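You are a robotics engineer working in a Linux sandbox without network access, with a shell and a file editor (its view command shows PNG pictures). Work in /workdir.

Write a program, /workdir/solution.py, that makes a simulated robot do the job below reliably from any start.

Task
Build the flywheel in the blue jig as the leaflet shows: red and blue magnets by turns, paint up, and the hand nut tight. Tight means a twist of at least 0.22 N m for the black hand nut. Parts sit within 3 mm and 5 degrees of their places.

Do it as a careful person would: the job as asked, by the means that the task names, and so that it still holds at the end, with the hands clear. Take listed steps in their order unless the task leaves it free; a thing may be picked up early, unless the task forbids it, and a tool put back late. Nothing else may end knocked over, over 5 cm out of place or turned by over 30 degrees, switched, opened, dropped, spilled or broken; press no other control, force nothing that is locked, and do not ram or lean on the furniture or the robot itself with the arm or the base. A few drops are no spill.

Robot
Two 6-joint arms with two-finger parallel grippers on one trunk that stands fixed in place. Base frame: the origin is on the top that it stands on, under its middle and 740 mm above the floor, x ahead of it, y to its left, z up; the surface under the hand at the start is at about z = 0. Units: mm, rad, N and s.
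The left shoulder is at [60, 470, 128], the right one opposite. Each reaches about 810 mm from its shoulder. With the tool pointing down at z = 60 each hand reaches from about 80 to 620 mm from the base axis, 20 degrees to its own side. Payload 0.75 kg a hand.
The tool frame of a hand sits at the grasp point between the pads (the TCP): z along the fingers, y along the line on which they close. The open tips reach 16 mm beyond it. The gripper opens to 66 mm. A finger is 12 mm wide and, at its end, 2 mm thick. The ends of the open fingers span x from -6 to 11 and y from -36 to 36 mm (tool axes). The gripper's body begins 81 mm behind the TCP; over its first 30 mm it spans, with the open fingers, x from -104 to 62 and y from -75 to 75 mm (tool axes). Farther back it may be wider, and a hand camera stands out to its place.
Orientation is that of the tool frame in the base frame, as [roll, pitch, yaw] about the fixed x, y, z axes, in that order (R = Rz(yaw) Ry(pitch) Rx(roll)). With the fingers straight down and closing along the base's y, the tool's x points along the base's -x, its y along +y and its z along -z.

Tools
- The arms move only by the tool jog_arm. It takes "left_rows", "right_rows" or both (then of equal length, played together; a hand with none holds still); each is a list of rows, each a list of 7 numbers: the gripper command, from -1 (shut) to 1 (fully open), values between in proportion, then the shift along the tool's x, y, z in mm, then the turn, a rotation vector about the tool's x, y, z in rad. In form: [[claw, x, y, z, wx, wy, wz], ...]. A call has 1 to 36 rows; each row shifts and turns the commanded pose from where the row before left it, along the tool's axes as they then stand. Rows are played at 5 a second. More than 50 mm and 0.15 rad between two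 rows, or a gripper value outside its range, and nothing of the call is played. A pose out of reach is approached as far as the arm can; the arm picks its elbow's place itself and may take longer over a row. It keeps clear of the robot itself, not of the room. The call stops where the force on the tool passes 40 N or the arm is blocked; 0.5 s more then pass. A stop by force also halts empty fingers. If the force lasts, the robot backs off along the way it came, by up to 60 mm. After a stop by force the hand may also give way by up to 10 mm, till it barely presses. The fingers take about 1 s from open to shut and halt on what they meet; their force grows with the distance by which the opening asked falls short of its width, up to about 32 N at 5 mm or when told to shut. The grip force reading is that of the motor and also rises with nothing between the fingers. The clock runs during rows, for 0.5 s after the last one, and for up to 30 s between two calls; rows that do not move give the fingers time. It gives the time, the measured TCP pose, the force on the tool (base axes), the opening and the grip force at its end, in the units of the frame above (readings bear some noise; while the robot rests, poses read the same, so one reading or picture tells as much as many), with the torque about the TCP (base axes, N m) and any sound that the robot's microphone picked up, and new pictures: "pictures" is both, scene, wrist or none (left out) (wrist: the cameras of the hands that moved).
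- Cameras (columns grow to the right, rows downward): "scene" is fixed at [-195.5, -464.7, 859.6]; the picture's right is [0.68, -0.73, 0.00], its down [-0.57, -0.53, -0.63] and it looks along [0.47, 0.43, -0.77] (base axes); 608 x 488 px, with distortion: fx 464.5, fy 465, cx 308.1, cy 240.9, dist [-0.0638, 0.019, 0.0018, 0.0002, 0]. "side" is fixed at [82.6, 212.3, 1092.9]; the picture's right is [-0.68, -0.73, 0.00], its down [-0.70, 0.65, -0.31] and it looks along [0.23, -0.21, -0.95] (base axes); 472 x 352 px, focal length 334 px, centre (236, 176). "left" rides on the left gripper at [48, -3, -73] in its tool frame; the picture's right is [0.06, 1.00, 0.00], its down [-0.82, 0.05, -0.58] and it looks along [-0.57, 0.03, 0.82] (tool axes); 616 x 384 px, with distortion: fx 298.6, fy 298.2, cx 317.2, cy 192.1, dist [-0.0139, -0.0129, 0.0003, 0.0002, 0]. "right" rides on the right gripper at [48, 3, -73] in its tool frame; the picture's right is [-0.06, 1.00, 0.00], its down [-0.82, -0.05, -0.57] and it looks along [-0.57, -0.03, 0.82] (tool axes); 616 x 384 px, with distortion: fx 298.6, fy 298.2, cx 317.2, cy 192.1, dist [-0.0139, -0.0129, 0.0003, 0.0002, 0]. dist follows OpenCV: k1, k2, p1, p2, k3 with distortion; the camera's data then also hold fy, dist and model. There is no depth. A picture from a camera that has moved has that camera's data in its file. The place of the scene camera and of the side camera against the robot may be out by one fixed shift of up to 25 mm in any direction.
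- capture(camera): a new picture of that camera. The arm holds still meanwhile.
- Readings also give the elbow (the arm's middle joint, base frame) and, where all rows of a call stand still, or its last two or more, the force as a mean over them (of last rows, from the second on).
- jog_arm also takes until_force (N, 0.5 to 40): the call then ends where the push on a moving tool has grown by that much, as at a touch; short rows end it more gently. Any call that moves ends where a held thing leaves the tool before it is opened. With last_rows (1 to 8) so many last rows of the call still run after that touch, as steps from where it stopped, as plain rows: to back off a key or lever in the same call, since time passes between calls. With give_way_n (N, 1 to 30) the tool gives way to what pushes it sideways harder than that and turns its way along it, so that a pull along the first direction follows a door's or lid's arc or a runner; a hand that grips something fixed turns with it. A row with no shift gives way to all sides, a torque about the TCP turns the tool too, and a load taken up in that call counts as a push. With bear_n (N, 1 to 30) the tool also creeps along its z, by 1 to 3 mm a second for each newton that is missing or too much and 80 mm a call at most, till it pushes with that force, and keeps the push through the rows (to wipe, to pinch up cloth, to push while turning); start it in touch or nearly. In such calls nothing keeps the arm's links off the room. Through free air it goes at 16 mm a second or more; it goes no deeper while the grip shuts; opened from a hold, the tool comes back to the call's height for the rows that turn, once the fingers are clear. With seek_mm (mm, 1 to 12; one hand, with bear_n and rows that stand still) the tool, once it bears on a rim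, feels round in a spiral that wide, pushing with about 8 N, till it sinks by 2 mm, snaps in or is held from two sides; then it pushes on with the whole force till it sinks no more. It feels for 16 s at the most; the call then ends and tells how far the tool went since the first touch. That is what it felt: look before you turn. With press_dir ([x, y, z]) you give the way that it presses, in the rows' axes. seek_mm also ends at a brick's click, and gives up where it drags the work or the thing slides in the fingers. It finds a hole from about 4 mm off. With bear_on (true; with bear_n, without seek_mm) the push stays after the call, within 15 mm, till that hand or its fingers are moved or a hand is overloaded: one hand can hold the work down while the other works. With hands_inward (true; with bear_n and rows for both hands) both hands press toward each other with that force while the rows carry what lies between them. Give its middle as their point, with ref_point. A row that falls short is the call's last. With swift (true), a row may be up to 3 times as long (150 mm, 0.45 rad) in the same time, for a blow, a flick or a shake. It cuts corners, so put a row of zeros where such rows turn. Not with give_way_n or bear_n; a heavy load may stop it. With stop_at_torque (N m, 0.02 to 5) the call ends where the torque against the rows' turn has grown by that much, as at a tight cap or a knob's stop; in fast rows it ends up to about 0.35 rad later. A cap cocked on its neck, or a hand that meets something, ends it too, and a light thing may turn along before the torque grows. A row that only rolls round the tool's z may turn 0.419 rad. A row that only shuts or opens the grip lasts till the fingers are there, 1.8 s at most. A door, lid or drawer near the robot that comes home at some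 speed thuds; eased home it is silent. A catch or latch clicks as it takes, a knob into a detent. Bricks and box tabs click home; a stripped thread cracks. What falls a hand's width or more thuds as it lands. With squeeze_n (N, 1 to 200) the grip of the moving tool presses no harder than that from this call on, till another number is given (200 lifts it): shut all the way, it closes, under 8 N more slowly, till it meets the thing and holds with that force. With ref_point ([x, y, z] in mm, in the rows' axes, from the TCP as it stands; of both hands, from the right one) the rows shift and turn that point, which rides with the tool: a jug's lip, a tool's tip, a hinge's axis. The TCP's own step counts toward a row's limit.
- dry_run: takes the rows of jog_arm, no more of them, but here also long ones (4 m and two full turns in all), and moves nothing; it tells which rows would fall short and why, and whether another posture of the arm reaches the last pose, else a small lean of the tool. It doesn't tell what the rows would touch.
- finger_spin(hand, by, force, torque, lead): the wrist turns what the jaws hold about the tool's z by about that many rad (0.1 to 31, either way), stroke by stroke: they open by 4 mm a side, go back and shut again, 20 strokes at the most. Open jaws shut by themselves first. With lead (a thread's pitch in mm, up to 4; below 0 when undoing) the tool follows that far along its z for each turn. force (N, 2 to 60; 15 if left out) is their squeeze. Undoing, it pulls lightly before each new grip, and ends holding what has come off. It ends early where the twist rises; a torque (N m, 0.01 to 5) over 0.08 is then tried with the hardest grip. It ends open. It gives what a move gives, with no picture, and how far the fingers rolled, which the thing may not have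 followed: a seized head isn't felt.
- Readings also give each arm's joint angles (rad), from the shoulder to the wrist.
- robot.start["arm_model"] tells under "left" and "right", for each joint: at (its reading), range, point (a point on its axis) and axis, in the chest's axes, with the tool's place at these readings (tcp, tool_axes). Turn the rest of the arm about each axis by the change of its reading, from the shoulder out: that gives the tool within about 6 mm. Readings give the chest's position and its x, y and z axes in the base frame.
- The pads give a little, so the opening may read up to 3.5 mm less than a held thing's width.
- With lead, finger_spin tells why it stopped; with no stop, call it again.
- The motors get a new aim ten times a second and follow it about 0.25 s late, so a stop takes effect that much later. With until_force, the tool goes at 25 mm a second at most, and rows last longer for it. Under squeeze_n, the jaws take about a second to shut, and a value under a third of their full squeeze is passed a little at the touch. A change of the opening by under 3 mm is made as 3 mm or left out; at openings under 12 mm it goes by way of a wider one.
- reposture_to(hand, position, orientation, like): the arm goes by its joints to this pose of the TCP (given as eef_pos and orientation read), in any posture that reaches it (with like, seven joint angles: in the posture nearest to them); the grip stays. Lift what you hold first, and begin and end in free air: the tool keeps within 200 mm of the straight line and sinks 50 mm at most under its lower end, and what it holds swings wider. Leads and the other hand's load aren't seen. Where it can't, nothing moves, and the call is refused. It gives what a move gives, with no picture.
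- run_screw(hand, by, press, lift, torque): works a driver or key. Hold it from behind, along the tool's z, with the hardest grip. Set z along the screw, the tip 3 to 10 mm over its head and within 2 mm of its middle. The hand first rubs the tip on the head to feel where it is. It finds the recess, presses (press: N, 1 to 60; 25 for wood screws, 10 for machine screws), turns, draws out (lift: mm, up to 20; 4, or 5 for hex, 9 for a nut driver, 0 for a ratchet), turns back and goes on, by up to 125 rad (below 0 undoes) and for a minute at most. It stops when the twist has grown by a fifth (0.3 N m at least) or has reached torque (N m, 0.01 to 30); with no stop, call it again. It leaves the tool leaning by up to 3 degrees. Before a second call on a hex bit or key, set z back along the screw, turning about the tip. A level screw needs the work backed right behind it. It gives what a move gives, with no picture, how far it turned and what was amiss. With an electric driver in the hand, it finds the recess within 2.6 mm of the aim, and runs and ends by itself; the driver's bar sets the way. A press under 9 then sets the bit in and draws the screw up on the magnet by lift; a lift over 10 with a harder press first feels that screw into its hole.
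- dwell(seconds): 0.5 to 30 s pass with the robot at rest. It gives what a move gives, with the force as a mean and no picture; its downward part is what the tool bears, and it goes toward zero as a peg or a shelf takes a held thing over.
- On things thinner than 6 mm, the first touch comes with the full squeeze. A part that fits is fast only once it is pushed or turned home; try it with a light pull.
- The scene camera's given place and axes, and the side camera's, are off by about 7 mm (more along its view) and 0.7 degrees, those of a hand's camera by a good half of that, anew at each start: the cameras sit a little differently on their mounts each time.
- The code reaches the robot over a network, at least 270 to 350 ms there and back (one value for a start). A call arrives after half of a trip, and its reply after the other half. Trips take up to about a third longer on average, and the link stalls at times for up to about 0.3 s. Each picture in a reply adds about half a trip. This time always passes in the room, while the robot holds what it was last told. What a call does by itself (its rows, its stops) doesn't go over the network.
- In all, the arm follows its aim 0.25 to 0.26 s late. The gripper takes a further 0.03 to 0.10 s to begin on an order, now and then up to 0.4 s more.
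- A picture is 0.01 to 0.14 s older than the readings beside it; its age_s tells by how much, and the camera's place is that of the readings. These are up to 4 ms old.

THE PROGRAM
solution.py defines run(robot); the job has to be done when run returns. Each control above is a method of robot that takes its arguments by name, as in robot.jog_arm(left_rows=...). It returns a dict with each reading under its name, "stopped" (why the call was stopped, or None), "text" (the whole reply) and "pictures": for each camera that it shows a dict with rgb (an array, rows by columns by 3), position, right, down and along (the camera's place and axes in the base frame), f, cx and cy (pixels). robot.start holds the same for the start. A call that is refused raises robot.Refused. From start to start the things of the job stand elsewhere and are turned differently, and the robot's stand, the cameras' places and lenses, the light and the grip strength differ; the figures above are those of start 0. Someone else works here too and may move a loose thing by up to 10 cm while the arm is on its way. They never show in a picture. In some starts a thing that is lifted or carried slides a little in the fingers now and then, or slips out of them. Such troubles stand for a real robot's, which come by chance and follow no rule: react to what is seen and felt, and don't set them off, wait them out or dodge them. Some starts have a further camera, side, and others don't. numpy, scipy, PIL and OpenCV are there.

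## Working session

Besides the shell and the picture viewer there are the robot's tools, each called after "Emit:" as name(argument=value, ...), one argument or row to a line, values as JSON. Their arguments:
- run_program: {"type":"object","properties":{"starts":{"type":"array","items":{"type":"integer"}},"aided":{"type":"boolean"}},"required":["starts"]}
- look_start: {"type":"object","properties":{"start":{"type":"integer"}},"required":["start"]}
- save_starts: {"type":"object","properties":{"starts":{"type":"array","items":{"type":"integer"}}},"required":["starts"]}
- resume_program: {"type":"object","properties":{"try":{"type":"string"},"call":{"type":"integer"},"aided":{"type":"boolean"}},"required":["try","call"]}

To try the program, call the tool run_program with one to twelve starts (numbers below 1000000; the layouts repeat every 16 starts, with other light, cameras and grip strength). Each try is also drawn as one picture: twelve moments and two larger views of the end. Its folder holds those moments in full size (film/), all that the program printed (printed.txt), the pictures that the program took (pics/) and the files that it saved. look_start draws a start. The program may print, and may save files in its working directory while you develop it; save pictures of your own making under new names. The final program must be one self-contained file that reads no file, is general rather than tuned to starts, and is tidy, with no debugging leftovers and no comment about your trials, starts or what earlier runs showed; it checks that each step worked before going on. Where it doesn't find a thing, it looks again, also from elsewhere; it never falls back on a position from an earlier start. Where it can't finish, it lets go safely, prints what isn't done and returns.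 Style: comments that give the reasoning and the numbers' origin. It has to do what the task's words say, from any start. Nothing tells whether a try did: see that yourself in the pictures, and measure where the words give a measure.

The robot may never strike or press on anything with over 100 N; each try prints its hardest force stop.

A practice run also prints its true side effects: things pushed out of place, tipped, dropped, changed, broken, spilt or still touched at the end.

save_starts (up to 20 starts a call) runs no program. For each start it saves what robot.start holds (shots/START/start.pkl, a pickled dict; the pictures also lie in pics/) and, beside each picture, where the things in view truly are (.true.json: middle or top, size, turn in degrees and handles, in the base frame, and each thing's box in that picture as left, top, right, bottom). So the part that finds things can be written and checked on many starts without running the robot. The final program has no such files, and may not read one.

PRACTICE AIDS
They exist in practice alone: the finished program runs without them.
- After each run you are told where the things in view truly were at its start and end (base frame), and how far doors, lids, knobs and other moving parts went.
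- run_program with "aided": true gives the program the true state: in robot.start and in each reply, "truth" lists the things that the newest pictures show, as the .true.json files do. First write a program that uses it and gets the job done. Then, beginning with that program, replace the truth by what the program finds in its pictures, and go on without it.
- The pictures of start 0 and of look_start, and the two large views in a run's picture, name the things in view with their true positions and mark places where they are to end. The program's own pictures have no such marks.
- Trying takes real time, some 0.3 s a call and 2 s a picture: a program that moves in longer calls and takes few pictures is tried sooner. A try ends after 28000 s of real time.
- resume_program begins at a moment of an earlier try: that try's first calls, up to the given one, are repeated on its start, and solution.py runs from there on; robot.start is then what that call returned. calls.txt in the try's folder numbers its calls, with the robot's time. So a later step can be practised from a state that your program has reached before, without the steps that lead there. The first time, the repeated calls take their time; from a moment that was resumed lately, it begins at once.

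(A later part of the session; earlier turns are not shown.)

```bash
cd /workdir; cat src/e_arms.py; cat dev/hooks.py; cat build.py; cat dev/ck.py
```

```text
# -------------------------------------------------------------------- arms

class Trouble(Exception):
    """Something didn't work out, and may be tried again."""
    def __init__(self, text):  #DEV
        super().__init__(text)  #DEV
        log("trouble:", text)  #DEV


class Defeat(Exception):
    """There is nothing left to try."""


def read_pose(reply, hand):
    pose = shift(*reply[hand + "_eef_pos"])
    pose[:3, :3] = Rotation.from_euler("xyz", reply[hand + "_orientation"]).as_matrix()
    return pose


class Arm:
    """One arm's readings and commands.

    Each joint is a spring with friction. It sags under the weight on it, and it trails its command by a
    play against the way that it moves, so the commands lead by both. Rows are steps from a commanded pose
    that the robot doesn't tell; a Kalman filter keeps track of it by where the moves end."""

    # Fitted to several hundred moves with and without a load; in rad, or in rad per N m.
    PLAY, PLAY_RATE, DROOP, GIVE, SCATTER = 1e-3 * np.array([
        [2.4, 2.5, 0, 2.5, 4.5, 2.6],  # half the play ...
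        [0, 1.4, 1.6, 0, 0, 0],  # ... and how it grows with the torque
        [0, 2.4, 1.8, 0, 0, 0],  # sag under the arm's own weight, which the robot mostly makes up for
        [17, 4.3, 4, 25, 18, 80],  # sag under a load
        [.8, 1.5, 2.5, .8, 1.8, 1.2]])  # what is left unexplained after a slow move
    SMALLEST = 5e-4  # a joint that is this near its goal (rad) is better left alone
    # A row's limits are 50 mm and 0.15 rad, or 0.419 rad where it only rolls.
    ROW_SHIFT, ROW_TURN, ROW_ROLL = 48, .145, .4

    def __init__(self, hand, reply):
        self.hand, self.asked, self.load = hand, FULL_OPENING, []
        self.read(reply)
        self.start_anew()

    def read(self, reply):
        self.q = solve_joints(self.hand, read_pose(reply, self.hand))
        self.opening, self.twist = reply[self.hand + "_grip_width"], reply[self.hand + "_moment"][2]

    def yielding(self, q):
        """Each joint's sag and half its play."""
        own, load = weight_torques(self.hand, q), weight_torques(self.hand, q, self.load)
        return self.DROOP * own + self.GIVE * load, self.PLAY + self.PLAY_RATE * abs(own + load)

    def start_anew(self):
        """At the start and after a stop, all that is known is that each joint rests within its play."""
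        sag, play = self.yielding(self.q)
        J = jacobian(self.hand, self.q) * (play + 2e-3)
        self.sent, self.doubt = forward(self.hand, self.q - sag), J @ J.T

    def timed(self, path, pace):
        """The path's joints row by row, at up to `pace` mm a row. The arm slows for corners, which it
        would else cut, and comes to rest gently so that it doesn't run on."""
        poses = forward(self.hand, path)
        steps = difference(poses[:-1], poses[1:])
        # Turns of the tool and of the arm's heavy joints count as lengths, too.
        lengths = np.max([norm(steps[:, :3]), 340 * norm(steps[:, 3:]), 250 * abs(np.diff(path, axis=0))[:, :3].max(1)], 0)
        way, moving = np.r_[0, np.cumsum(lengths)], norm(steps[:, :3]) > .05
        directions = unit(steps[moving, :3])
        corners = way[:-1][moving][1:][(directions[1:] * directions[:-1]).sum(1) < .7]
        along = np.linspace(0, way[-1] + 1e-6, 200)
        squares = [25 + 30 * along, 4 + 10 * along[::-1], *(64 + 30 * abs(along - corner) for corner in corners)]
        times = np.cumsum(along[1] / np.minimum(np.sqrt(np.min(squares, 0)), pace))
        at = np.interp(np.linspace(times[0], times[-1], int(times[-1]) + 2), times, along)
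        return np.array([np.interp(at, way, joint) for joint in path.T]).T

    def steps(self, path, pace):
        """The rows' shifts and turns that take the joints' readings along the path. The first row only takes
        up the play. A joint that needn't move is held in the middle of its play, where it exerts no force."""
        targets = self.timed(np.vstack([self.q, path]), pace)
        away = abs(targets - self.q) > self.SMALLEST
        targets = np.where(away.any(0), targets, self.q)
        self.before, self.way = self.q, np.sign(targets - self.q)[away.argmax(0), range(6)]
        poses = [self.sent]
        for before, target, sag, play in zip([self.q, *targets], targets, *self.yielding(targets)):
            self.way = np.clip(self.way + (target - before) / self.SMALLEST, -1, 1)
            command = target - sag + self.way * play
            command[2] = max(command[2], ELBOW_OFFSET + .05)
            step = difference(poses[-1], forward(self.hand, command))
            pieces = int(max(norm(step[:3]) / self.ROW_SHIFT, norm(step[3:]) / self.ROW_TURN)) + 1
            poses += [nudged(poses[-1], step * (k + 1) / pieces) for k in range(pieces)]
        poses = np.array(poses)
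        self.goal = targets[-1]  #DEV
        # A turn that the command is out by becomes a shift over the way, and the model errs anew in a new posture.
        lever, J = np.eye(6), jacobian(self.hand, targets[-1]) * self.SCATTER
        lever[:3, 3:] = np.cross(poses[-1, :3, 3] - poses[0, :3, 3], np.eye(3))
        self.doubt = lever @ self.doubt @ lever.T + J @ J.T * min(.1 + 2 * abs(targets - self.q).max(), 1)
        self.sent = poses[-1]
        return difference(np.eye(4), inverse(poses[:-1]) @ poses[1:])

    def learn(self, pace):
        """Takes in where a move ended that touched nothing. Only a joint at the end of its play tells
        anything, and after a fast move it may have run on."""
        moved = self.q - self.before
        way = np.where(self.way == 0, np.sign(moved) * (abs(moved) > 2 * self.SMALLEST), self.way)
        sag, play = self.yielding(self.q)
        scatter = self.SCATTER * (1 + pace / 40) + .03 * (1 - abs(way))
        H = np.linalg.inv(jacobian(self.hand, self.q))
        gain = self.doubt @ H.T @ np.linalg.inv(H @ self.doubt @ H.T + np.diag(scatter ** 2))
        self.sent = nudged(self.sent, gain @ (self.q - sag + way * play - solve_joints(self.hand, self.sent)))
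        self.doubt = self.doubt - gain @ H @ self.doubt


class View:
    """A hand camera's picture with the readings that go with it."""

    def __init__(self, calibration, arm, data):
        self.calibration, self.hand, self.q, self.opening = calibration, arm.hand, arm.q, arm.opening
        self.data, self.picture = data, Picture(data)
        self.mount = calibration.mount(self.hand)
        for corners in finger_hulls(self.opening):
            self.picture.cover(apply(inverse(self.mount), corners))
        self.update()

    def update(self):
        """Places the camera by the calibration as it now stands."""
        self.tool = self.calibration.tool(self.hand, self.q)
        self.picture.pose = self.tool @ self.calibration.mount(self.hand)
        return self

    def sighting(self, members, screens=()):
        return Sighting(self.picture, self.picture.pose, members, screens)

    def in_hand(self, shape, screens):
        screens = [(finger_shape(self.opening), np.eye(4))] + [(s, inverse(self.tool) @ pose) for s, pose in screens]
        return Sighting(self.picture, self.mount, shape, screens, held=True)

    def share(self, shape, pose):
        """How much of the shape's edges would lie in the free part of the picture."""
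        return self.picture.sees(apply(pose, shape.edges[:, :3])).mean()

    def doubt(self, point, name=None):
        """How far off the calibration may put a thing seen at this point."""
        return self.calibration.doubt(self.hand, self.q, apply(inverse(self.picture.pose), point), name)


class Rig:
    """The robot, moved in true poses."""

    def __init__(self, robot):
        self.robot, start = robot, robot.start
        self.arms = {hand: Arm(hand, start) for hand in SIDE}
        self.calibration = Calibration({hand: inverse(read_pose(start, hand)) @ Picture(start["pictures"][hand]).pose
                                        for hand in SIDE})
        self.view = None

    def place_camera(self, hand, data):
        """Finds where the camera sits from the open fingers in its picture; it is most off along its view."""
        mount = self.calibration.nominal[hand]
        sighting = Sighting(Picture(data), mount, finger_shape(self.arms[hand].opening), held=True)
        found = sighting.search([shift(*mount[:3, 2] * k) for k in range(-24, 25, 2)], 14, keep=3)
        fit = max((sighting.refine(pose, spread(6, 6, .5, .5), np.eye(4), COARSE[2:]) for _, pose in found),
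                  key=lambda f: f.support)
        if fit.support > .8:
            self.calibration.add_fingers(hand, sighting, fit)
            self.calibration.solve(3)
        return fit.support > .8

    def tool(self, hand):
        return self.calibration.tool(hand, self.arms[hand].q)

    def take_in(self, hand, reply):
        for arm in self.arms.values():
            arm.read(reply)
        if hand in (reply.get("pictures") or {}):
            if self.view:
                self.view.picture.forget()
            self.view = View(self.calibration, self.arms[hand], reply["pictures"][hand])

    def send(self, hand, steps, look=False, **stops):
        """Plays these steps with the grip as last asked for. Returns whether one of the given stops ended them."""
        arm = self.arms[hand]
        rows = np.c_[np.full(len(steps), np.clip(2 * arm.asked / FULL_OPENING - 1, -1, 1)), steps].tolist()
        for first in range(0, len(rows), 36):
            shown = {"pictures": "wrist"} if look and first + 36 >= len(rows) else {}
            try:
                reply = self.robot.jog_arm(**{hand + "_rows": rows[first:first + 36]}, **shown, **stops)
            except self.robot.Refused as refusal:
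                arm.start_anew()
                raise Trouble(f"a move was refused: {refusal}") from None
            self.take_in(hand, reply)
            if reply["stopped"]:
                arm.start_anew()
                if stops and "torque" in reply["stopped"]:
                    return True
                raise Trouble(f"the arm stopped: {reply['stopped']}")
            # A wrist that is wound up by a twist is also reported as short of its aim.
            if "out of reach" in reply["text"] and norm(steps[:, :3]).sum() > 3:
                arm.start_anew()
                raise Trouble("the arm fell short")
        return False

    def follow(self, hand, path, pace, opening=None, look=False, touching=False):
        """Moves along a path of joint readings. `touching`: the hand or its load may meet something."""
        arm = self.arms[hand]
        arm.asked = arm.asked if opening is None else opening
        # The arm follows 0.25 s late and a picture is up to 0.14 s old, so give both a row to come to rest.
        rows = np.vstack([arm.steps(path, pace), np.zeros((int(look), 6))])
        self.send(hand, rows, look)
        log("    move", len(rows), "miss", pose_text(difference(forward(hand, arm.goal), forward(hand, arm.q))), "dq", ((arm.q - arm.goal) * 1e3).round(1), "way", arm.way.round(1), "w", arm.opening, level=2)  #DEV
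        if not touching:
            arm.learn(pace)

    def straight(self, hand, poses, pace, **options):
        """Moves the tool in straight lines through these poses."""
        poses = [self.tool(hand), *np.reshape(poses, (-1, 4, 4))]
        tools = [nudged(a, difference(a, b) * k / 6) for a, b in zip(poses, poses[1:]) for k in range(1, 7)]
        path = self.calibration.joints(hand, np.array(tools))
        if joint_margin(path[-1]) < -.05 or abs(np.diff(path, axis=0)).max() > 1:
            raise Trouble("a pose is out of reach")
        self.follow(hand, path, pace, **options)

    def roll(self, hand, angle, lead=0., pace=1., look=False, **stops):
        """Turns the last joint alone, at that share of its full pace, and follows a thread of that lead (mm a turn)."""
        arm, count = self.arms[hand], int(abs(angle) / (pace * Arm.ROW_ROLL)) + 1
        step = np.array([0, 0, lead / (2 * np.pi), 0, 0, 1]) * angle
        arm.sent = arm.sent @ shift(z=step[2]) @ rot(2, angle)
        return self.send(hand, np.vstack([np.tile(step / count, (count, 1)), np.zeros(6)]), look, **stops)

    def grip(self, hand, opening, look=False):
        """Moves the fingers alone and returns the opening that they come to."""
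        self.arms[hand].asked = opening
        self.send(hand, np.zeros((1, 6)), look)
        return self.arms[hand].opening

    def look(self, hand):
        self.grip(hand, self.arms[hand].asked, look=True)
        return self.view
# development hooks, appended to the program by build.py
import os, sys, time, pickle, traceback
np.set_printoptions(precision=2, suppress=True, linewidth=200)
_D = dict(t=0., n=0, out=None, snaps=[], truth={}, replay=False, calls=0)
def pose_text(p):
    p = np.asarray(p)
    if p.shape == (4, 4): return "(%.1f %.1f %.1f t%.1f h%.1f)" % (*p[:3, 3], tilt(p) / DEG, heading(p) / DEG)
    return "[%.1f %.1f %.1f|%.1f %.1f %.1f]" % (*p[:3], *p[3:] / DEG)
def log(*a, level=1):
    if _D['out']: print(("%d %.0f" % (_D['calls'], _D['t'])) + (" ~" if level > 1 else ""), *a, file=_D['out'], flush=True)
def snap(tag, sighting, pose):
    if not _D['out'] or _D.get('nosnap'): return
    pic = sighting.picture; k = 2
    im = cv2.resize(pic.rgb[..., ::-1], None, fx=k, fy=k, interpolation=cv2.INTER_CUBIC)
    if pose is not None:
        uv = sighting.drawn(pose, sighting.edges(pose))[0]; uv = (uv[sighting.usable(uv)] + .5) * k - .5
        for u in uv: cv2.circle(im, (int(round(u[0])), int(round(u[1]))), 1, (255, 0, 255), -1)
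        if len(uv):
            x0, y0 = np.maximum(uv.min(0) - 50, 0).astype(int); x1, y1 = (uv.max(0) + 50).astype(int); im = im[y0:y1, x0:x1]
    os.makedirs(_D['dir'] + '/snaps', exist_ok=True)
    cv2.imwrite(_D['dir'] + '/snaps/%04d_%s.jpg' % (_D['calls'], tag.replace(' ', '_')), im[::-1, ::-1], [cv2.IMWRITE_JPEG_QUALITY, 88])
def log_parts(job):
    for p in job.bench.loose: log("  part", p.kind.name, "%.2f" % p.likeness, pose_text(p.pose))
class _Wrap:
    def __init__(s, robot):
        s.robot, s.start, s.Refused = robot, robot.start, robot.Refused
        s.f = None if _D['replay'] else open('replies.pkl', 'wb')
        if s.f: pickle.dump(('start', {}, robot.start), s.f)
    def __getattr__(s, name):
        def call(**kw):
            r = getattr(s.robot, name)(**kw); _D['calls'] += 1; _D['t'] = r.get('time_s', _D['t'])
            if s.f: pickle.dump((name, kw, r), s.f); s.f.flush()
            for t in r.get('truth') or []:
                key = (t['name'], *t['centre'], t.get('tilt'))
                if key not in _D['truth'] and _D['calls'] > 45: log("      truth", t['name'], t['centre'], 'yaw', t.get('yaw'), 'tilt', t.get('tilt'), level=2)
                _D['truth'][key] = 1
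            return r
        return call
def dev_wrap(robot):
    if not _D['replay']: _D['out'] = open('out.txt', 'w'); _D['dir'] = '.'
    _D['c0'] = time.process_time()
    return _Wrap(robot)
def dev_end(job):
    log("END cpu %.0f" % (time.process_time() - _D['c0']))
    import resource
    print("t", _D['t'], "cpu %.0f" % (time.process_time() - _D['c0']), "MB", resource.getrusage(resource.RUSAGE_SELF).ru_maxrss // 1024)
def _state(job):
    c, b = job.rig.calibration, job.bench
    def part(p):
        d = dict(p.__dict__); d['kind'] = p.kind.name; d['hold'] = p.hold and p.kind.holds.index(p.hold); return d
    return dict(calls=_D['calls'], cal=dict(c.__dict__), arms={h: dict(a.__dict__) for h, a in job.rig.arms.items()},
                fixtures=list(b.fixtures), leaflet=b.leaflet, lists={k: [part(p) for p in v] for k, v in b.__dict__.items() if isinstance(v, list)},
                doubtful={k: [part(p) for p in v] for k, v in b.doubtful.items()}, held=job.held and part(job.held), gripped=job.gripped and dict(job.gripped.__dict__),
                job={k: v for k, v in job.__dict__.items() if k not in ('robot', 'rig', 'bench', 'planner', 'held', 'gripped')})
def dev_checkpoint(job, troubled):
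    if _D['t'] > DEV_LIMITS.get('time', 1e9): raise Defeat('dev: time')
    if troubled or _D['replay']: return
    os.makedirs('ck', exist_ok=True)
    try: pickle.dump(_state(job), open('ck/%04d.pkl' % _D['calls'], 'wb'))
    except Exception as e: log('no checkpoint', e)
def dev_load(job, s):
    def part(d):
        k = KINDS[d['kind']]; p = Part(k, None); p.__dict__.update(d); p.kind = k; p.hold = None if d['hold'] is None else k.holds[d['hold']]; return p
    job.rig.calibration.__dict__.update(s['cal']); _D['calls'] = s['calls']
    for h, a in job.rig.arms.items(): a.__dict__.update(s['arms'][h])
    job.bench.fixtures = {n: {'jig': JIG, 'magnet rack': MAGNET_RACK, 'rivet rack': RIVET_RACK}[n] for n in s['fixtures']}
    job.bench.leaflet = s['leaflet']
    for k, v in s['lists'].items(): setattr(job.bench, k, [part(d) for d in v])
    job.bench.doubtful.update({k: [part(d) for d in v] for k, v in s.get('doubtful', {}).items()})
    job.held = s['held'] and part(s['held']); job.__dict__.update(s['job'])
    if s.get('gripped'): job.gripped = Fit(None); job.gripped.__dict__.update(s['gripped'])
def dev_resume(job):
    if 'state' in _D: s = _D['state']
    elif 'resume' in _D:
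        import base64, zlib
        s = pickle.loads(zlib.decompress(base64.b64decode(_D['resume'])))
    else: return False
    dev_load(job, s); return True
def dev_trouble(trouble):
    log("TROUBLE", trouble); _D['troubles'] = _D.get('troubles', 0) + 1
    if _D['troubles'] > DEV_LIMITS.get('troubles', 12): raise Defeat("dev: too many troubles")
if DEV_LIMITS.get('drops'):
    # practice for slips: the fingers are opened on the way, unknown to the job
    import random
    _travel, _dropped = Worker.travel, {}
    def _dropping(self, goal, opening=None, look=False):
        if 'rnd' not in _D: _D['rnd'] = random.Random(int(abs(self.robot.start['right_eef_pos'][0]) * 1000) + DEV_LIMITS['drops'])
        rnd, held = _D['rnd'], self.held
        n = held and _dropped.get(held.kind.name, 0)
        if not held or not DEV_LIMITS.get('drops') or rnd.random() > (.8, .2, 0)[min(n, 2)] or norm((goal - self.tool())[:2, 3]) < 60: return _travel(self, goal, opening, look)
        _dropped[held.kind.name] = n + 1
        arm = self.arm; sent = arm.sent
        steps = arm.steps(self.planner.route(self.hand, self.tool(), goal, swept_points(arm.opening, held)), LADEN)
        k = min(len(steps), max(4, int(rnd.uniform(.2, 1) * len(steps))))
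        for step in steps[:k]: sent = sent @ nudged(np.eye(4), step)
        rows = np.c_[np.full(k, -1.), steps[:k]][-36:]; rows[-2:, 0] = 2 * (held.hold.width + 9) / FULL_OPENING - 1
        if k > 36: return _travel(self, goal, opening, look)
        arm.sent = sent
        self.rig.take_in(self.hand, self.robot.jog_arm(**{self.hand + '_rows': rows.tolist()}))
        log("DROP", held.kind.name, "row %d of %d" % (k, len(steps)), pose_text(self.tool() @ held.pose))
        raise Trouble("dev: dropped")
    Worker.travel = _dropping
"""python3 build.py [final] [name=count ...] [resume=RUN:CALL]"""
import glob,sys,re
src=''.join(open(f).read() for f in sorted(glob.glob('/workdir/src/[a-z]_*.py')))
L=src.splitlines(True)
if 'final' in sys.argv:
    src=''.join(l.replace('  #FINAL','') for l in L if not l.rstrip().endswith('#DEV'))
else:
    src=''.join(l for l in L if not l.rstrip().endswith('#FINAL'))
    opt=dict(a.split('=') for a in sys.argv[1:] if '=' in a);res=opt.pop('resume',None);extra=opt.pop('extra',None)
    lim={k.replace('_',' '):int(v) for k,v in opt.items()}
    src+='\n\nDEV_LIMITS=%r\n'%lim+open('/workdir/dev/hooks.py').read()
    if extra: src+='\n'+open('/workdir/dev/'+extra).read()
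    if res:
        import base64,zlib
        run,call=res.split(':');f=glob.glob(f'/workdir/runs/{run}*/ck/{int(call):04d}.pkl')[0]
        src+='\n_D["resume"]=%r\n'%base64.b64encode(zlib.compress(open(f,'rb').read())).decode()
compile(src,'solution.py','exec')
open('/workdir/solution.py','w').write(src);print(len(src.splitlines()),'lines')
"""job_at(run, call): job from the newest checkpoint <= call, with the readings and the view of that call"""
from core import *
from replay import records
import os
_log,_snap=log,snap
exec(open('/workdir/dev/hooks.py').read());_D['replay']=True
_R={}
def recs(run):
    if run not in _R: _R.clear();_R[run]=list(records(run))
    return _R[run]
class Fake: pass
def job_at(run,call,ck=None):
    R=recs(run);rb=Fake();rb.start=R[0][2];job=Builder(rb)
    cks=[int(os.path.basename(f)[:4]) for f in glob.glob(f'/workdir/runs/{run}/ck/*.pkl')]
    ck=ck or max([c for c in cks if c<=call] or [min(cks)])
    dev_load(job,pickle.load(open(glob.glob(f'/workdir/runs/{run}/ck/%04d.pkl'%ck)[0],'rb')))
    r=R[call][2];h=next((h for h in SIDE if h+'_rows' in R[call][1]),job.hand);job.hand=h;job.rig.take_in(h,r);job.reply=r;_D['calls']=call
    return job
def pictured(run,a=0,b=10**9): return [i for i,r in enumerate(recs(run)) if a<=i<=b and i and r[2].get('pictures')]
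import core as _core
_core.pose_text=pose_text
```

```bash
cd /workdir; cat src/b_shapes.py
```

```text
# ------------------------------------------------------------------ shapes
# All sizes were measured by fitting these models to close-ups from several sides.
# A part's origin is the middle of its underside, as it sits in the flywheel.

ANY_RADIUS = (0, 0, -1e4, 1e4)


def tube(r0, r1, z0, z1, x=0., y=0., cuts=()):
    """A solid is up to six planes (normal, offset) and a ring (middle, inner and outer radius)."""
    return [(0, 0, -1, -z0), (0, 0, 1, z1), *cuts], (x, y, r0 or -1e4, r1)


def block(x0, x1, y0, y1, z0, z1, place=np.eye(4)):
    normals = np.vstack([-np.eye(3), np.eye(3)]) @ place[:3, :3].T
    return np.c_[normals, np.array([-x0, -y0, -z0, x1, y1, z1]) + normals @ place[:3, 3]], ANY_RADIUS


def arc(r, z, x=0., y=0., span=(0, 2 * np.pi), step=3.):
    """Edges are rows of a point and the edge's direction there."""
    n = max(3, round(r * (span[1] - span[0]) / step))
    a = span[0] + (span[1] - span[0]) * (np.arange(n) + .5) / n
    return np.c_[x + r * np.cos(a), y + r * np.sin(a), np.full(n, z), -np.sin(a), np.cos(a), np.zeros(n)]


def line(a, b, step=3.):
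    a, b = np.array(a, float), np.array(b, float)
    n = max(2, round(norm(b - a) / step))
    return np.c_[a + np.outer((np.arange(n) + .5) / n, b - a), np.tile(unit(b - a), (n, 1))]


def rectangle(x0, x1, y0, y1, z, step=4.):
    corners = [(x0, y0, z), (x1, y0, z), (x1, y1, z), (x0, y1, z)]
    return np.vstack([line(corners[i - 1], corners[i], step) for i in range(4)])


def carried(M, edges):
    return np.c_[apply(M, edges[:, :3]), edges[:, 3:] @ M[:3, :3].T]


def repeated(edges, n, first=0.):
    return np.vstack([carried(rot(2, first + 2 * np.pi * k / n), edges) for k in range(n)])


class Shape:
    """Solids (for hiding and for collisions), sharp edges, and spots of known colour on the surface. The
    outlines of barrels (r, z0, z1) depend on the eye; so do those of brims (r, z), where a barrel tapers off."""
    screws, hollows = np.zeros((0, 3)), None  # points of bright screws, and the holes that the solids leave out

    def __init__(self, solids, edges=(), barrels=(), spots=None, brims=()):
        self.planes = np.tile([0, 0, 1, 1e4], (len(solids), 6, 1))
        for planes, (given, _) in zip(self.planes, solids):
            planes[:len(given)] = np.array(given) / norm(np.array(given)[:, :3])[:, None]
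        self.rings = np.array([ring for _, ring in solids], float)
        self.edges = np.vstack([np.zeros((0, 6)), *edges])
        self.barrels, self.brims = barrels, brims
        self.spots = {colour: np.array(points, float)[:, :3] for colour, points in (spots or {}).items()}
        points = self.edges[:, :3] if len(self.edges) else np.zeros((1, 3))
        self.corners, self.middle = points, (points.min(0) + points.max(0)) / 2
        self.radius = norm(points - self.middle).max() if len(self.edges) else np.inf

    @cached_property
    def bound(self):
        """The radius of a ball about the middle that holds all of it."""
        return max(self.radius, norm(self.corners - self.middle).max())

    @cached_property
    def core(self):
        """Points all through its inside."""
        points = grid(*(np.arange(low + .7, high, self.radius / 9) for low, high in zip(self.corners.min(0), self.corners.max(0))))
        return points[self.distance(points) < -.5]

    @cached_property
    def filled(self):
        """The same without its bores."""
        shape = copy(self)
        shape.rings = np.c_[self.rings[:, :2], np.full(len(self.rings), -1e4), self.rings[:, 3]]
        return shape

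    def marked(self, edges):
        """The same with these edges alone."""
        shape = copy(self)
        shape.edges, shape.barrels, shape.spots = edges, (), {}
        return shape

    def outline(self, eye):
        edges = [self.edges]
        for r, z0, z1 in self.barrels:
            half = np.arccos(min(r / (norm(eye[:2]) + 1e-9), 1))
            if half > .3:
                side = line((r, 0, z0), (r, 0, z1), max(1.2, r / 12))
                edges += [carried(rot(2, np.arctan2(eye[1], eye[0]) + a), side) for a in (-half, half)]
        if norm(eye[:2]) < .7 * eye[2]:
            edges += [arc(r, z, step=1) for r, z in self.brims]
        return np.vstack(edges)

    def distance(self, points):
        """Lower bound on the distance to the shape; negative inside it."""
        flat = points.reshape(-1, 3)
        best = np.full(len(flat), np.inf)
        for planes, (x, y, r0, r1) in zip(self.planes, self.rings):
            d = (planes[:, :3] @ flat.T - planes[:, 3:]).max(0)
            r = np.hypot(flat[:, 0] - x, flat[:, 1] - y)
            best = np.minimum(best, np.maximum(d, np.maximum(r - r1, r0 - r)))
        return best.reshape(points.shape[:-1])

    def hides(self, points, eye, skin=.12):
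        """Whether the shape, less a skin so that it spares its own edges, lies between point and eye."""
        rays = eye - points
        room = self.planes[..., 3:] - skin - self.planes[..., :3] @ points.T
        rate = self.planes[..., :3] @ rays.T + 1e-9
        t = room / rate
        enter = np.maximum(np.where(rate < 0, t, 0).max(1), 0)
        leave = np.minimum(np.where(rate > 0, t, 1).min(1), 1)
        start = points[:, :2] - self.rings[:, None, :2]
        a, b, c = (rays[:, :2] ** 2).sum(-1) + 1e-9, (start * rays[:, :2]).sum(-1), (start ** 2).sum(-1)
        first, last, least = (np.sqrt(abs(a * t * t + 2 * b * t + c))
                              for t in (enter, leave, np.clip(-b / a, enter, leave)))
        return ((enter < leave) & (least < self.rings[:, 3:] - skin)
                & (np.maximum(first, last) > self.rings[:, 2:3] + skin)).any(0)


def rivet_holes(r, z):
    return repeated(arc(r, z, 27, step=1.8), 6, 30 * DEG)


PLATE_TOP, DISC_TOP, SHAFT_TOP, STUD_TOP = 14., 30., 57., 86.5
JIG = Shape(
    [block(-80, 80, -80, 80, 0, PLATE_TOP), tube(0, 59.1, 0, DISC_TOP), tube(0, 12.8, 0, DISC_TOP + 3),
     tube(0, 8.5, 0, SHAFT_TOP - 2), tube(0, 4, 0, STUD_TOP - 1), tube(0, 3, 0, STUD_TOP),
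     block(-11.2, 0, -2, 2, 0, DISC_TOP + 21)],
    [rectangle(-79.9, 79.9, -79.9, 79.9, PLATE_TOP, 6), arc(59.1, DISC_TOP, step=4), rivet_holes(3.8, DISC_TOP),
     arc(3, STUD_TOP, step=1.5)],
    [(4, SHAFT_TOP + 3, STUD_TOP - 2)],
    spots={"blue": np.vstack([rectangle(-72, 72, -72, 72, PLATE_TOP, 24), repeated(arc(78, PLATE_TOP, span=(.6, 1), step=10), 4)])})
JIG.corners = np.vstack([JIG.corners, grid([-80, 80], [-80, 80], [0]), (0, 0, STUD_TOP)])
JIG.screws = np.vstack([grid([-71, 71], [-71, 71], [PLATE_TOP + 1]), grid([0], [0], np.arange(SHAFT_TOP - 2, STUD_TOP + 2, 4))])

PIN_HOLES = repeated(arc(2.45, 4, 39.2, step=1), 2)
CUP = Shape(
    [tube(52.2, 55.5, 0, 32), tube(53.6, 55, 0, 34), tube(13.4, 55.5, 0, 4)],
    [arc(55.3, 33.3, step=5), arc(53.4, 34, step=7), arc(55.3, .5, step=9), arc(13.4, 4), rivet_holes(3.4, 4), PIN_HOLES],
    [(55.5, 3, 31)], {"brass": np.vstack([arc(20, 4, step=12), arc(46, 4, step=20), arc(55.5, 17, step=20)])})

KEYWAY = np.vstack([line((-8.8, y, 24), (-11.7, y, 24), .7) for y in (-2.4, 2.4)] + [line((-11.7, -2.2, 24), (-11.7, 2.2, 24), .7)])
HUB = Shape(
    [tube(8.83, 36, 0, 5), tube(8.83, 15.45, 0, 24)],
    [arc(36.2, 5, step=4), arc(36.2, 0, step=5), rivet_holes(3.3, 5), arc(15.45, 24),
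     arc(8.83, 24, span=(-2.85, 2.85), step=2), KEYWAY],
    [(15.45, 8, 23)], {"grey": np.vstack([arc(33, 5, step=14), arc(13.5, 24, step=10)])})

RIVET = Shape(
    [tube(0, 5.5, 17.5, 21.3), tube(0, 4.9, 17.5, 22), tube(0, 3, 4, 18), tube(0, 1.7, 0, 18)],
    [arc(4.9, 22, step=1.1), arc(5.5, 17.5, step=1.5), arc(1.7, 0, step=2)],
    [(5.5, 17.7, 21), (3, 4, 17.5)], brims=[(3, 4)])

JIG.hollows = CUP.hollows = HUB.hollows = Shape([tube(0, 5.5, -9, 40, x, y) for x, y in apply(rot(2, np.arange(30, 360, 60) * DEG), (27, 0, 0))[:, :2]])

# The cage's ribs have a roof each, whose ridge is level with the rim. One solid makes two opposite ribs.
RIB = np.vstack([line((45.5, 0, 26), (51.4, 0, 26), 2)] + [line((51.4, s, 21.5), (51.4, y, z), step)
                                                          for s in (-2.4, 2.4) for y, z, step in ((s, 3, 4), (0, 26, 2))])
RIB_FACES = np.array([(0, s, rise, top) for s in (-1, 1) for rise, top in ((0, 2.4), (.53, 13.8))])
CAGE = Shape(
    [tube(42.6, 44.6, 0, 25), tube(43, 44, 0, 26), tube(42.6, 51.4, 0, 1.2)]
    + [tube(43, 51.4, 0, 26, cuts=RIB_FACES @ rot(2, (22.5 + 45 * k) * DEG)) for k in range(4)],
    [arc(51.4, 1.2, step=5), arc(44.1, 26, step=4), arc(42.9, 26, step=4), arc(42.6, 0, step=5), repeated(RIB, 8, 22.5 * DEG)],
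    spots={"green": np.vstack([arc(42.6, 13, step=16), arc(43.6, 26, step=16), repeated(arc(44.6, 13, span=(-.2, .2)), 8),
                               repeated(line((47, 0, 26), (50, 0, 26)), 8, 22.5 * DEG)])})

# A magnet is an arc of the ring that the eight make; its origin is the arc's middle and x points outward.
POCKET_RADIUS, MAGNET_ANGLE = 48.4, 18.55 * DEG


def magnet_shape(colour):
    a, x = MAGNET_ANGLE, -POCKET_RADIUS
    inner, outer = POCKET_RADIUS - 3, POCKET_RADIUS + 3
    edges = [arc(r, z, x, span=(-a, a), step=2.5) for r in (inner, outer) for z in (0, 11, 24)]
    spots = {colour: [arc(POCKET_RADIUS, 24, x, span=(-.9 * a, .9 * a), step=4)], "black": []}
    for name, z in ((colour, 20), (colour, 15), ("black", 7), ("black", 3)):
        spots[name] += [arc(r, z, x, span=(-.9 * a, .9 * a), step=6) for r in (inner, outer)]
    spots["black"].append(arc(POCKET_RADIUS, 0, x, span=(-.9 * a, .9 * a), step=4))
    for end in (-a, a):
        face = [line((inner, 0, z), (outer, 0, z), 2) for z in (0, 11, 24)]
        face += [line((r, 0, 0), (r, 0, 24), 2.5) for r in (inner, outer)]
        edges.append(carried(shift(x) @ rot(2, end), np.vstack(face)))
    ends = [(-np.sin(a), s * np.cos(a), 0, POCKET_RADIUS * np.sin(a)) for s in (-1, 1)]
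    return Shape([tube(inner, outer, 0, 24, x, cuts=ends)], edges, spots={c: np.vstack(p) for c, p in spots.items()})


LINER = Shape(
    [tube(40, 42, 0, 15), tube(40.4, 47.5, 14.5, 16)],
    [arc(47.5, 15.6, step=4), arc(40.4, 16, step=4), arc(40, 0, step=5), arc(41.6, 0, step=5)], [(42, 3, 13)])

BAR_END = np.arcsin(12 / 50.5)
BAR = Shape(
    [tube(4.4, 50.5, 0, 12, cuts=[(0, -1, 0, 12), (0, 1, 0, 12)])],
    [arc(4.4, z, step=1.5) for z in (0, 12)]
    + [repeated(np.vstack([line((-49, 12, z), (49, 12, z), 4), arc(50.5, z, span=(-BAR_END, BAR_END), step=2)]), 2)
       for z in (0, 12)],
    spots={"orange": np.vstack([rectangle(-45, 45, -8, 8, z, 12) for z in (0, 12)] + [rectangle(-49, 49, -12, 12, 6, 12)])})

# The nut's knob is a disc with six lobes, the first along x, over a brass boss.
NUT_RADIUS = 18.3
NUT = Shape(
    [tube(4.3, 15, 8, 22), tube(4, 8.5, 0, 9)]
    + [block(10, NUT_RADIUS - .3, -4, 4, 8, 22, rot(2, 60 * k * DEG)) for k in range(6)],
    [arc(4.3, 22, step=2), arc(8.5, 0)]
    + [repeated(arc(NUT_RADIUS, z, span=(-13 * DEG, 13 * DEG), step=1.8), 6) for z in (8, 22)]
    + [repeated(arc(6.55, z, 21.55, span=(130 * DEG, 230 * DEG), step=2), 6, 30 * DEG) for z in (8, 22)],
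    spots={"black": np.vstack([arc(8, 22, step=8), arc(13, 22, step=8), arc(13, 8, step=8),
                               repeated(line((NUT_RADIUS, 0, 11), (NUT_RADIUS, 0, 19), 4), 6)])})


def rack_shape(half_x, half_y, openings):
    """A tray with a flange at each end that is screwed down in its corners. Its hollows are 2.5 mm too wide, for errors."""
    ends, top = half_x + 17.7, RACK_TOP
    shape = Shape([block(-half_x, half_x, -half_y, half_y, 0, top), block(-ends, ends, -half_y, half_y, 0, FLANGE_TOP)],
                  [rectangle(-half_x, half_x, -half_y, half_y, top, 6), rectangle(-ends, ends, -half_y, half_y, FLANGE_TOP, 8),
                   *openings])
    shape.screws = np.c_[grid([9.5 - ends, ends - 9.5], [9 - half_y, half_y - 9]), np.full(4, FLANGE_TOP + 1)]
    boxes = [np.c_[edges[:, :2].min(0) - 2.5, edges[:, :2].max(0) + 2.5] for edges in openings]
    shape.hollows = Shape([block(*box.ravel(), 0, top) for box in boxes])
    return shape


RACK_TOP, FLANGE_TOP = 14., 5.
SLOTS, SOCKETS = grid([-63, -21, 21, 63], [-28, 28]), grid([-40, 0, 40], [-18, 18])
MAGNET_RACK = rack_shape(75, 52, [rectangle(x - 4.5, x + 4.5, y - 17.1, y + 17.1, RACK_TOP, 5) for x, y in SLOTS])
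RIVET_RACK = rack_shape(52.1, 30, [arc(3.2, RACK_TOP, x, y, step=1.8) for x, y in SOCKETS])


def leaflet_shape(lean, half=210., height=310.):
    """The board on its wedge; the origin is the middle of its foot, x points away from the reader.
    Its marks are the frame, the panels' lines and the dark blue jigs in the last two panels."""
    board = rot(1, lean)

    def strokes(*corners):
        return carried(board, np.vstack([line((0, *a), (0, *b), 7) for a, b in zip(corners, corners[1:])]))

    edges = [strokes((half, 190), (half, 4), (-half, 4), (-half, 190)), strokes((-4.5, 41), (-66.5, 18), (-95, 64)),
             strokes((-116, 14), (-185, 14), (-185, 83.5), (-116, 83.5), (-116, 14))]
    edges += [strokes((y, 12), (y, 188)) for y in (-101, 0, 101)] + [strokes((-202, z), (202, z)) for z in (100, 188)]
    blue = np.vstack([grid([0], [-122, -179], [21, 34, 63, 77]), [(0, -19, 42), (0, -62, 27), (0, -76, 46), (0, -86, 62)]])
    wedge = [(0, 0, -1, 0), (0, 0, 1, height * np.cos(lean)), (1, 0, 0, 190), (0, 1, 0, half), (0, -1, 0, half),
             (-np.cos(lean), 0, np.sin(lean), 0)]
    shape = Shape([(wedge, ANY_RADIUS)], edges, spots={"blue": apply(board, blue)})
    shape.corners = np.vstack([apply(board, grid([0], [-half, half], [0, height])), grid([190], [-half, half], [0])])
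    return shape


LEAFLET_LEAN = 30 * DEG
LEAFLET = leaflet_shape(LEAFLET_LEAN)

# Fingers, in the tool frame: where the pads end, and how the faces slope back from there.
TIP, PAD_NEAR, PAD_FAR, TIP_THICKNESS = 14.6, 9.1, -.9, 1.63
NEAR_SLOPE, FAR_SLOPE, OUTER_SLOPE, INNER_SLOPE = .197, .36, .457, .1
PAD_MIDDLE = (PAD_NEAR + PAD_FAR) / 2
FULL_OPENING = 66.


def finger_point(opening, side, near, outer, back):
    """A point `back` mm from the tip; `near` (the camera's side) and `outer` run from 0 to 1 across the blade."""
    x = near * (PAD_NEAR + NEAR_SLOPE * back) + (1 - near) * (PAD_FAR - FAR_SLOPE * back)
    y = outer * (TIP_THICKNESS + OUTER_SLOPE * back) + (1 - outer) * INNER_SLOPE * back
    return np.stack([x, side * (opening / 2 - .12 + y), TIP - back], -1)


def finger_shape(opening):
    solids, edges, y = [], [], opening / 2 - .12
    for s in (-1, 1):
        solids.append(([(0, 0, 1, TIP), (0, 0, -1, 66), (1, 0, NEAR_SLOPE, PAD_NEAR + NEAR_SLOPE * TIP),
                        (-1, 0, FAR_SLOPE, FAR_SLOPE * TIP - PAD_FAR), (0, -s, -INNER_SLOPE, -y - INNER_SLOPE * TIP),
                        (0, s, OUTER_SLOPE, y + TIP_THICKNESS + OUTER_SLOPE * TIP)], ANY_RADIUS))
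        solids.append(block(-40, 27.5, *sorted((s * (y + 5), s * (y + 60))), -66, -36))  # the finger's root
        edges += [line(finger_point(opening, s, 0, 0, 0), finger_point(opening, s, 1, 0, 0), 1),
                  line(finger_point(opening, s, 0, 0, 0), finger_point(opening, s, 0, 0, 45), 2),
                  line(finger_point(opening, s, 1, 1, 0), finger_point(opening, s, 1, 1, 35), 2)]
    return Shape(solids, edges)


def finger_hulls(opening):
    """Corners of convex bodies round what the camera sees of the fingers: a blade and a root each."""
    for side in (-1, 1):
        yield finger_point(opening, side, *grid([0, 1], [0, 1], [0, 66]).T)
        yield np.vstack([grid([-30, 27.5], side * (opening / 2 + np.array([8, 60])), [-55, -36]),
                         [finger_point(opening, side, near, 1, 28) for near in (0, 1)]])


def hand_points(opening):
    """Points all over the hand, for collisions. The body is a cross of the fingers' rail and
    the cameras' brackets, which spans what the robot's description says."""
    backs = [0, 2.5, 5, 8, 12, 16, 21, 27, 34, 42, 52, 66]
    blades = finger_point(opening, *grid([-1, 1], [0, .33, .67, 1], [0, 1], backs).T)
    roots = grid([-40, -18, 5, 27.5], np.outer([-1, 1], opening / 2 + np.array([6, 24, 42])).ravel(), [-36, -58])
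    rail, brackets = grid([-24, 0, 24], range(-75, 76, 25), [-81, -115]), grid([-104, -78, -50, 45, 62], [-30, 0, 30], [-81, -115])
    housings = np.vstack([grid([-135, -80], [-25, 25], [-112, -150]), grid([35, 66], [-22, 22], [-62])])
    wrist = grid([-45, 0, 45], [-45, 0, 45], [-160, -200, -240])
    return np.vstack([blades, roots, rail, brackets, housings, wrist])
```

```bash
cd /workdir/dev; export OMP_NUM_THREADS=1; cat ed.py; grep -v " ~ " ../runs/024_start158/out.txt | awk '$1>=296 && $1<=330' | cut -c1-200 | head -70
```

```text
def sub(f,a,b):
    f='/workdir/src/'+[n for n in __import__('os').listdir('/workdir/src') if n.startswith(f+'_')][0] if len(f)==1 else f
    s=open(f).read();assert s.count(a)==1,(f,a,s.count(a));open(f,'w').write(s.replace(a,b))
def between(f,a,b,new):
    f='/workdir/src/'+[n for n in __import__('os').listdir('/workdir/src') if n.startswith(f+'_')][0] if len(f)==1 else f
    s=open(f).read();assert s.count(a)==1,(f,a,s.count(a));i=s.index(a);j=s.index(b,i+len(a)) if b else len(s);open(f,'w').write(s[:i]+new+s[j:])
296 1142    fit cage 0.34 = 0.65 0.52, 1.00 (218.1 81.1 0.2 t0.3 h14.7) [0.1 -0.2 -0.3|0.1 0.0 0.3]
296 1142    fit cage 0.34 = 0.65 0.52, 1.00 (218.1 81.2 0.2 t0.3 h14.7) [0.1 -0.2 -0.3|0.0 -0.0 0.3]
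296 1142    fit cage 0.33 = 0.64 0.52, 1.00 (218.0 81.2 0.5 t0.3 h14.3) [0.1 -0.0 -0.0|-0.3 0.1 -0.1]
296 1142    fit cage 0.34 = 0.65 0.52, 1.00 (218.0 81.2 0.5 t0.3 h14.3) [0.1 -0.0 -0.0|-0.3 0.1 -0.1]
297 1148    fit cage 0.35 = 0.61 0.58, 0.99 (218.0 81.0 0.3 t0.3 h14.4) [0.0 -0.3 -0.2|0.2 0.1 0.0]
297 1148    fit cage 0.35 = 0.61 0.58, 0.99 (218.0 81.0 0.3 t0.3 h14.4) [0.0 -0.3 -0.2|0.2 0.1 0.0]
297 1148    fit cage 0.35 = 0.61 0.58, 0.99 (218.0 81.0 0.3 t0.3 h14.4) [0.0 -0.3 -0.2|0.2 0.1 0.0]
297 1148    fit cage 0.35 = 0.61 0.58, 0.99 (218.0 81.0 0.3 t0.3 h14.4) [0.0 -0.3 -0.2|0.2 0.1 0.0]
297 1148    marks [0.35 0.3  0.28 0.27]
297 1148    plan cost 0.1 lean 0 opening 12.0 goal 7
298 1152    fit cage 0.19 = 0.41 0.46, 0.54 (218.2 81.6 0.5 t0.2 h14.2) [0.3 0.6 0.2|-0.1 0.1 -0.1]
299 1154    at [-0.06  0.68  0.48]
299 1154    at [-0.06  0.68  0.48]
300 1155    grip 1.5 of 2.0
301 1157    feel 0.52 0.66 [0.6 0.3 0.3|-0.1 -0.1 0.3] *
301 1157    deliver ('cost 0.5', '(0.0 0.0 34.0 t0.0 h-45.0)')
302 1163    feel 0.48 0.66 [0.1 0.1 -0.1|-0.1 0.2 -0.0] 
302 1163    jig 0.47 0.76 [-0.1 -0.1 -0.6|0.3 -0.0 0.5]
302 1163    guide 0.42 0.49 [0.3 -0.8 -0.1|0.0 0.0 0.4]
302 1163    over [-0.4 -1.4 41.9|-0.4 0.5 -0.5]
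303 1165    feel 0.49 0.66 [0.0 -0.0 0.1|-0.0 -0.0 -0.2] 
303 1165    jig 0.47 0.73 [-0.1 0.5 -0.7|0.2 -0.1 0.4]
303 1165    guide 0.37 0.43 [0.3 -0.9 0.2|0.0 0.0 0.4]
303 1165    over [-0.3 -0.9 35.8|-0.2 0.1 0.3]
304 1167    feel 0.45 0.66 [-0.1 -0.1 -0.5|0.3 -0.6 0.4] 
304 1167    depth 28.2 [-0.1 0.6 27.5|0.7 -0.2 -0.3]
304 1167    room 3.8
305 1169    sink to 13.0
305 1169    feel 0.41 0.65 [0.2 -0.1 0.1|0.4 0.1 -0.1] 
305 1169    depth 14.8 [-0.9 0.2 14.5|-0.1 -0.3 -0.0]
309 1177    jig 0.56 0.91 [-0.3 0.1 -0.3|-0.7 0.7 0.2]
309 1177    check seated 0.29 = 0.60 0.49, 1.00 [-0.7 -1.1 -0.0|-0.4 -0.1 -0.0] proud 0.28 = 0.56 0.49 [-0.6 -1.3 1.8|0.2 -1.4 -0.0]
309 1177 PART red magnet 0.67 (464.8 -250.3 -0.0 t0.0 h-115.2) ('right', 0.4)
310 1182    fit red magnet 0.28 = 0.45 0.61, 1.00 (465.0 -249.4 -0.3 t0.5 h-113.9) [0.2 0.9 -0.3|-0.5 -0.0 1.3]
310 1182    fit red magnet 0.02 = 0.13 0.17, 1.00 (454.5 -266.7 3.1 t90.1 h59.8) [-4.8 -7.1 -7.7|58.0 110.6 124.6]
310 1182    fit red magnet 0.03 = 0.15 0.22, 1.00 (453.8 -266.1 5.2 t89.8 h-119.7) [-5.6 -6.5 -7.9|-79.8 41.3 -3.6]
310 1182    fit red magnet 0.12 = 0.21 0.59, 1.00 (465.0 -249.2 23.7 t179.5 h107.4) [0.2 0.9 -0.4|74.6 163.6 -0.7]
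310 1182    fit red magnet 0.28 = 0.45 0.61, 1.00 (465.0 -249.4 -0.3 t0.5 h-113.9) [0.2 0.9 -0.3|-0.5 -0.0 1.3]
310 1182    fit red magnet 0.26 = 0.44 0.60, 1.00 (464.4 -249.2 0.6 t0.6 h-113.9) [-0.3 1.2 0.6|-0.5 0.4 1.3]
310 1182    fit red magnet 0.26 = 0.44 0.60, 1.00 (464.4 -249.2 0.6 t0.6 h-113.9) [-0.3 1.2 0.6|-0.5 0.4 1.3]
311 1188    fit red magnet 0.62 = 0.80 0.78, 1.00 (465.3 -249.9 -0.8 t0.1 h-114.0) [0.5 0.4 -0.8|0.1 -0.1 1.2]
311 1188    fit red magnet 0.62 = 0.80 0.78, 1.00 (465.3 -249.9 -0.8 t0.1 h-114.0) [0.5 0.4 -0.8|0.1 -0.1 1.2]
311 1188    fit red magnet 0.62 = 0.81 0.77, 1.00 (465.2 -250.0 -0.6 t0.4 h-113.9) [0.4 0.2 -0.5|0.3 -0.2 1.3]
311 1188    fit red magnet 0.62 = 0.81 0.77, 1.00 (465.2 -250.0 -0.6 t0.4 h-113.9) [0.4 0.2 -0.5|0.3 -0.2 1.3]
311 1188    marks [0.42 0.35 0.32 0.32]
311 1188    plan cost 0.4 lean 10 opening 16.2 goal 0
312 1193    fit red magnet 0.30 = 0.47 0.64, 1.00 (465.2 -249.5 -0.5 t0.6 h-114.0) [-0.2 0.4 0.3|-0.5 -0.3 0.1]
313 1195    at [-0.4  -0.19 -0.48]
313 1195    at [-0.4  -0.19 -0.48]
314 1197    grip 5.1 of 6.2
315 1199    feel 0.62 1.00 [0.1 -0.1 -0.3|-0.4 0.1 -0.6] *
315 1199    deliver ('cost 0.2', '(48.4 0.0 35.5 t0.0 h0.0)')
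316 1205 DROP red magnet row 27 of 31 (376.4 -51.7 80.0 t0.5 h-4.0)
316 1205 trouble: dev: dropped
316 1205 TROUBLE dev: dropped
318 1208 SEARCH red magnet [376.4  -49.31   0.  ] 120
329 1247   found red magnet 0.57 (444.4 -90.0 5.4 t90.0 h-28.8)
330 1250    fit red magnet 0.05 = 0.22 0.21, 1.00 (424.1 -82.5 0.0 t2.0 h-29.4) [-11.2 2.5 7.8|42.7 76.9 -0.6]
330 1250    fit red magnet 0.25 = 0.46 0.54, 1.00 (444.3 -88.7 3.9 t90.3 h152.6) [-0.3 1.0 0.8|-158.8 84.7 -0.5]
330 1250    fit red magnet 0.47 = 0.61 0.77, 1.00 (444.1 -89.0 5.0 t89.7 h-27.0) [-0.5 0.7 -0.3|0.0 0.3 1.7]
330 1250    fit red magnet 0.06 = 0.24 0.23, 1.00 (435.0 -86.5 24.3 t179.5 h61.2) [0.0 -1.7 8.1|-111.9 55.7 -124.2]
330 1250    fit red magnet 0.47 = 0.61 0.77, 1.00 (444.1 -89.0 5.0 t89.7 h-27.0) [-0.5 0.7 -0.3|0.0 0.3 1.7]
330 1250    fit red magnet 0.47 = 0.63 0.75, 1.00 (443.7 -89.1 5.9 t88.6 h-25.7) [-0.9 0.6 0.8|-0.9 2.1 1.3]
330 1250    fit red magnet 0.47 = 0.63 0.75, 1.00 (443.7 -89.1 5.9 t88.6 h-25.7) [-0.9 0.6 0.8|-0.9 2.1 1.3]
```

```bash
cd /workdir/dev; export OMP_NUM_THREADS=1; grep -E "SEARCH|DROP|TROUBLE|PART|found|marks " ../runs/024_start158/out.txt | grep -v " ~ " | awk '$1>=100 && $1<=296' | cut -c1-160 | head -90
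```

```text
110 431 PART rivet 0.66 (142.9 -219.2 -0.0 t0.0 h0.0) ('right', 0.0)
112 441    marks [0.27 0.27 0.45 0.38]
118 457 DROP rivet row 15 of 22 (308.6 -29.0 102.0 t0.2 h13.3)
118 457 TROUBLE dev: dropped
120 459 SEARCH rivet [308.55 -24.55   0.  ] 120
124 472   found rivet 0.53 (235.1 -100.3 2.3 t80.0 h120.0)
126 482    marks [0.29 0.27 0.27 0.27]
126 482 PART rivet 1.29 (232.1 -101.7 0.9 t79.4 h118.5) ('right', 5.9)
128 496    marks [0.15 0.13 0.19 0.06]
137 525 PART rivet 2.00 (174.1 -81.1 0.0 t0.0 h-60.0) ('right', 0.0)
139 535    marks [0.33 0.29 0.42 0.36]
152 566 PART rivet 0.57 (470.5 -27.0 -0.0 t0.0 h0.0) ('right', 0.5)
154 575    marks [0.15 0.12 0.1  0.1 ]
154 575 SEARCH rivet [470.51 -27.03  11.  ] 120
159 593   found rivet 0.29 (484.2 -25.4 22.0 t180.0 h0.0)
161 606    marks [0.16 0.12 0.27]
161 606 PART rivet 1.27 (469.8 -29.1 -0.7 t1.0 h-0.0) ('right', 0.5)
163 616    marks [0.09 0.09 0.15 0.13]
163 616 SEARCH rivet [469.79 -28.95  10.3 ] 120
168 633   found rivet 0.32 (489.8 -18.0 1.2 t62.0 h-144.0)
170 645    marks [0.24 0.24 0.1 ]
170 645 PART rivet 1.24 (469.7 -28.5 -0.4 t7.1 h-1.1) ('right', 0.7)
172 655    marks [0.09 0.13 0.07 0.11]
172 655 SEARCH rivet [469.17 -29.73  10.55] 120
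178 678   found rivet 0.27 (483.4 -24.6 22.0 t180.0 h0.0)
180 689    marks [0.14 0.28 0.07]
180 689 PART rivet 1.28 (469.5 -29.5 -0.6 t0.5 h0.0) ('right', 0.5)
182 698    marks [0.07 0.11 0.06 0.1 ]
182 698 SEARCH rivet [469.54 -29.36  10.43] 120
188 722   found rivet 0.35 (489.9 -18.0 1.2 t62.0 h-144.0)
190 731    marks [0.12 0.25]
190 731 PART rivet 1.25 (469.5 -29.1 -0.8 t0.5 h0.0) ('right', 0.5)
192 740    marks [0.07 0.11 0.09 0.09]
192 740 SEARCH rivet [469.49 -29.03  10.19] 120
198 765   found rivet 0.31 (484.6 -25.4 22.0 t180.0 h0.0)
200 774    marks [0.13 0.3  0.14]
200 774 PART rivet 1.30 (469.4 -29.7 -0.7 t0.9 h0.0) ('right', 0.5)
202 784    marks [0.08 0.08 0.12 0.1 ]
202 784 SEARCH rivet [469.46 -29.55  10.26] 120
208 806   found rivet 0.32 (484.6 -24.9 22.0 t180.0 h0.0)
210 816    marks [0.12 0.22]
210 816 PART rivet 1.22 (469.6 -29.1 -0.8 t0.2 h-0.1) ('right', 0.5)
212 825    marks [0.14 0.1  0.1  0.12]
212 825 SEARCH rivet [469.49 -29.16  10.23] 120
218 848   found rivet 0.38 (489.5 -18.3 1.2 t62.0 h-144.0)
220 859    marks [0.14 0.25]
220 859 PART rivet 1.25 (469.6 -29.4 -0.8 t0.8 h-0.0) ('right', 0.5)
222 868    marks [0.07 0.07 0.12 0.1 ]
222 868 SEARCH rivet [469.66 -29.25  10.23] 120
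228 891   found rivet 0.35 (489.3 -17.7 1.2 t62.0 h-144.0)
230 901    marks [0.15 0.25]
230 901 PART rivet 1.25 (469.5 -29.1 -0.8 t0.6 h-0.0) ('right', 0.5)
232 910    marks [0.06 0.06 0.12 0.1 ]
232 910 SEARCH rivet [469.47 -28.97  10.19] 120
238 932   found rivet 0.33 (489.8 -18.3 1.2 t62.0 h-144.0)
240 944    marks [0.13 0.22]
240 944 PART rivet 1.22 (469.3 -30.0 -0.3 t0.6 h-0.0) ('right', 0.5)
242 953    marks [0.07 0.07 0.12 0.11]
242 953 SEARCH rivet [469.38 -29.94  10.69] 120
248 976   found rivet 0.32 (490.3 -18.4 1.2 t62.0 h-144.0)
250 986    marks [0.15 0.27 0.02 0.07]
250 986 PART rivet 1.27 (469.5 -29.5 -0.7 t0.5 h0.0) ('right', 0.5)
252 996    marks [0.15 0.11 0.11 0.12]
252 996 SEARCH rivet [469.49 -29.4   10.32] 120
258 1019   found rivet 0.35 (489.6 -18.3 1.2 t62.0 h-144.0)
260 1030    marks [0.15 0.27 0.07]
260 1030 PART rivet 1.27 (469.5 -29.6 -0.7 t1.1 h-0.0) ('right', 0.5)
262 1039    marks [0.11 0.11 0.16 0.15]
274 1067 PART cage 0.51 (167.8 126.3 -0.0 t0.0 h0.0) ('right', 0.2)
276 1078    marks [0.39 0.32 0.28 0.27]
282 1094 DROP cage row 10 of 19 (260.3 48.8 102.5 t0.4 h65.5)
282 1094 TROUBLE dev: dropped
284 1097 SEARCH cage [278.79   9.2    0.  ] 120
293 1129   found cage 0.52 (218.3 80.5 -0.0 t0.0 h11.2)
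295 1138    marks [0.37 0.32 0.26 0.25]
295 1138 PART cage 1.37 (217.9 81.3 0.5 t0.3 h14.4) ('right', 0.1)
```

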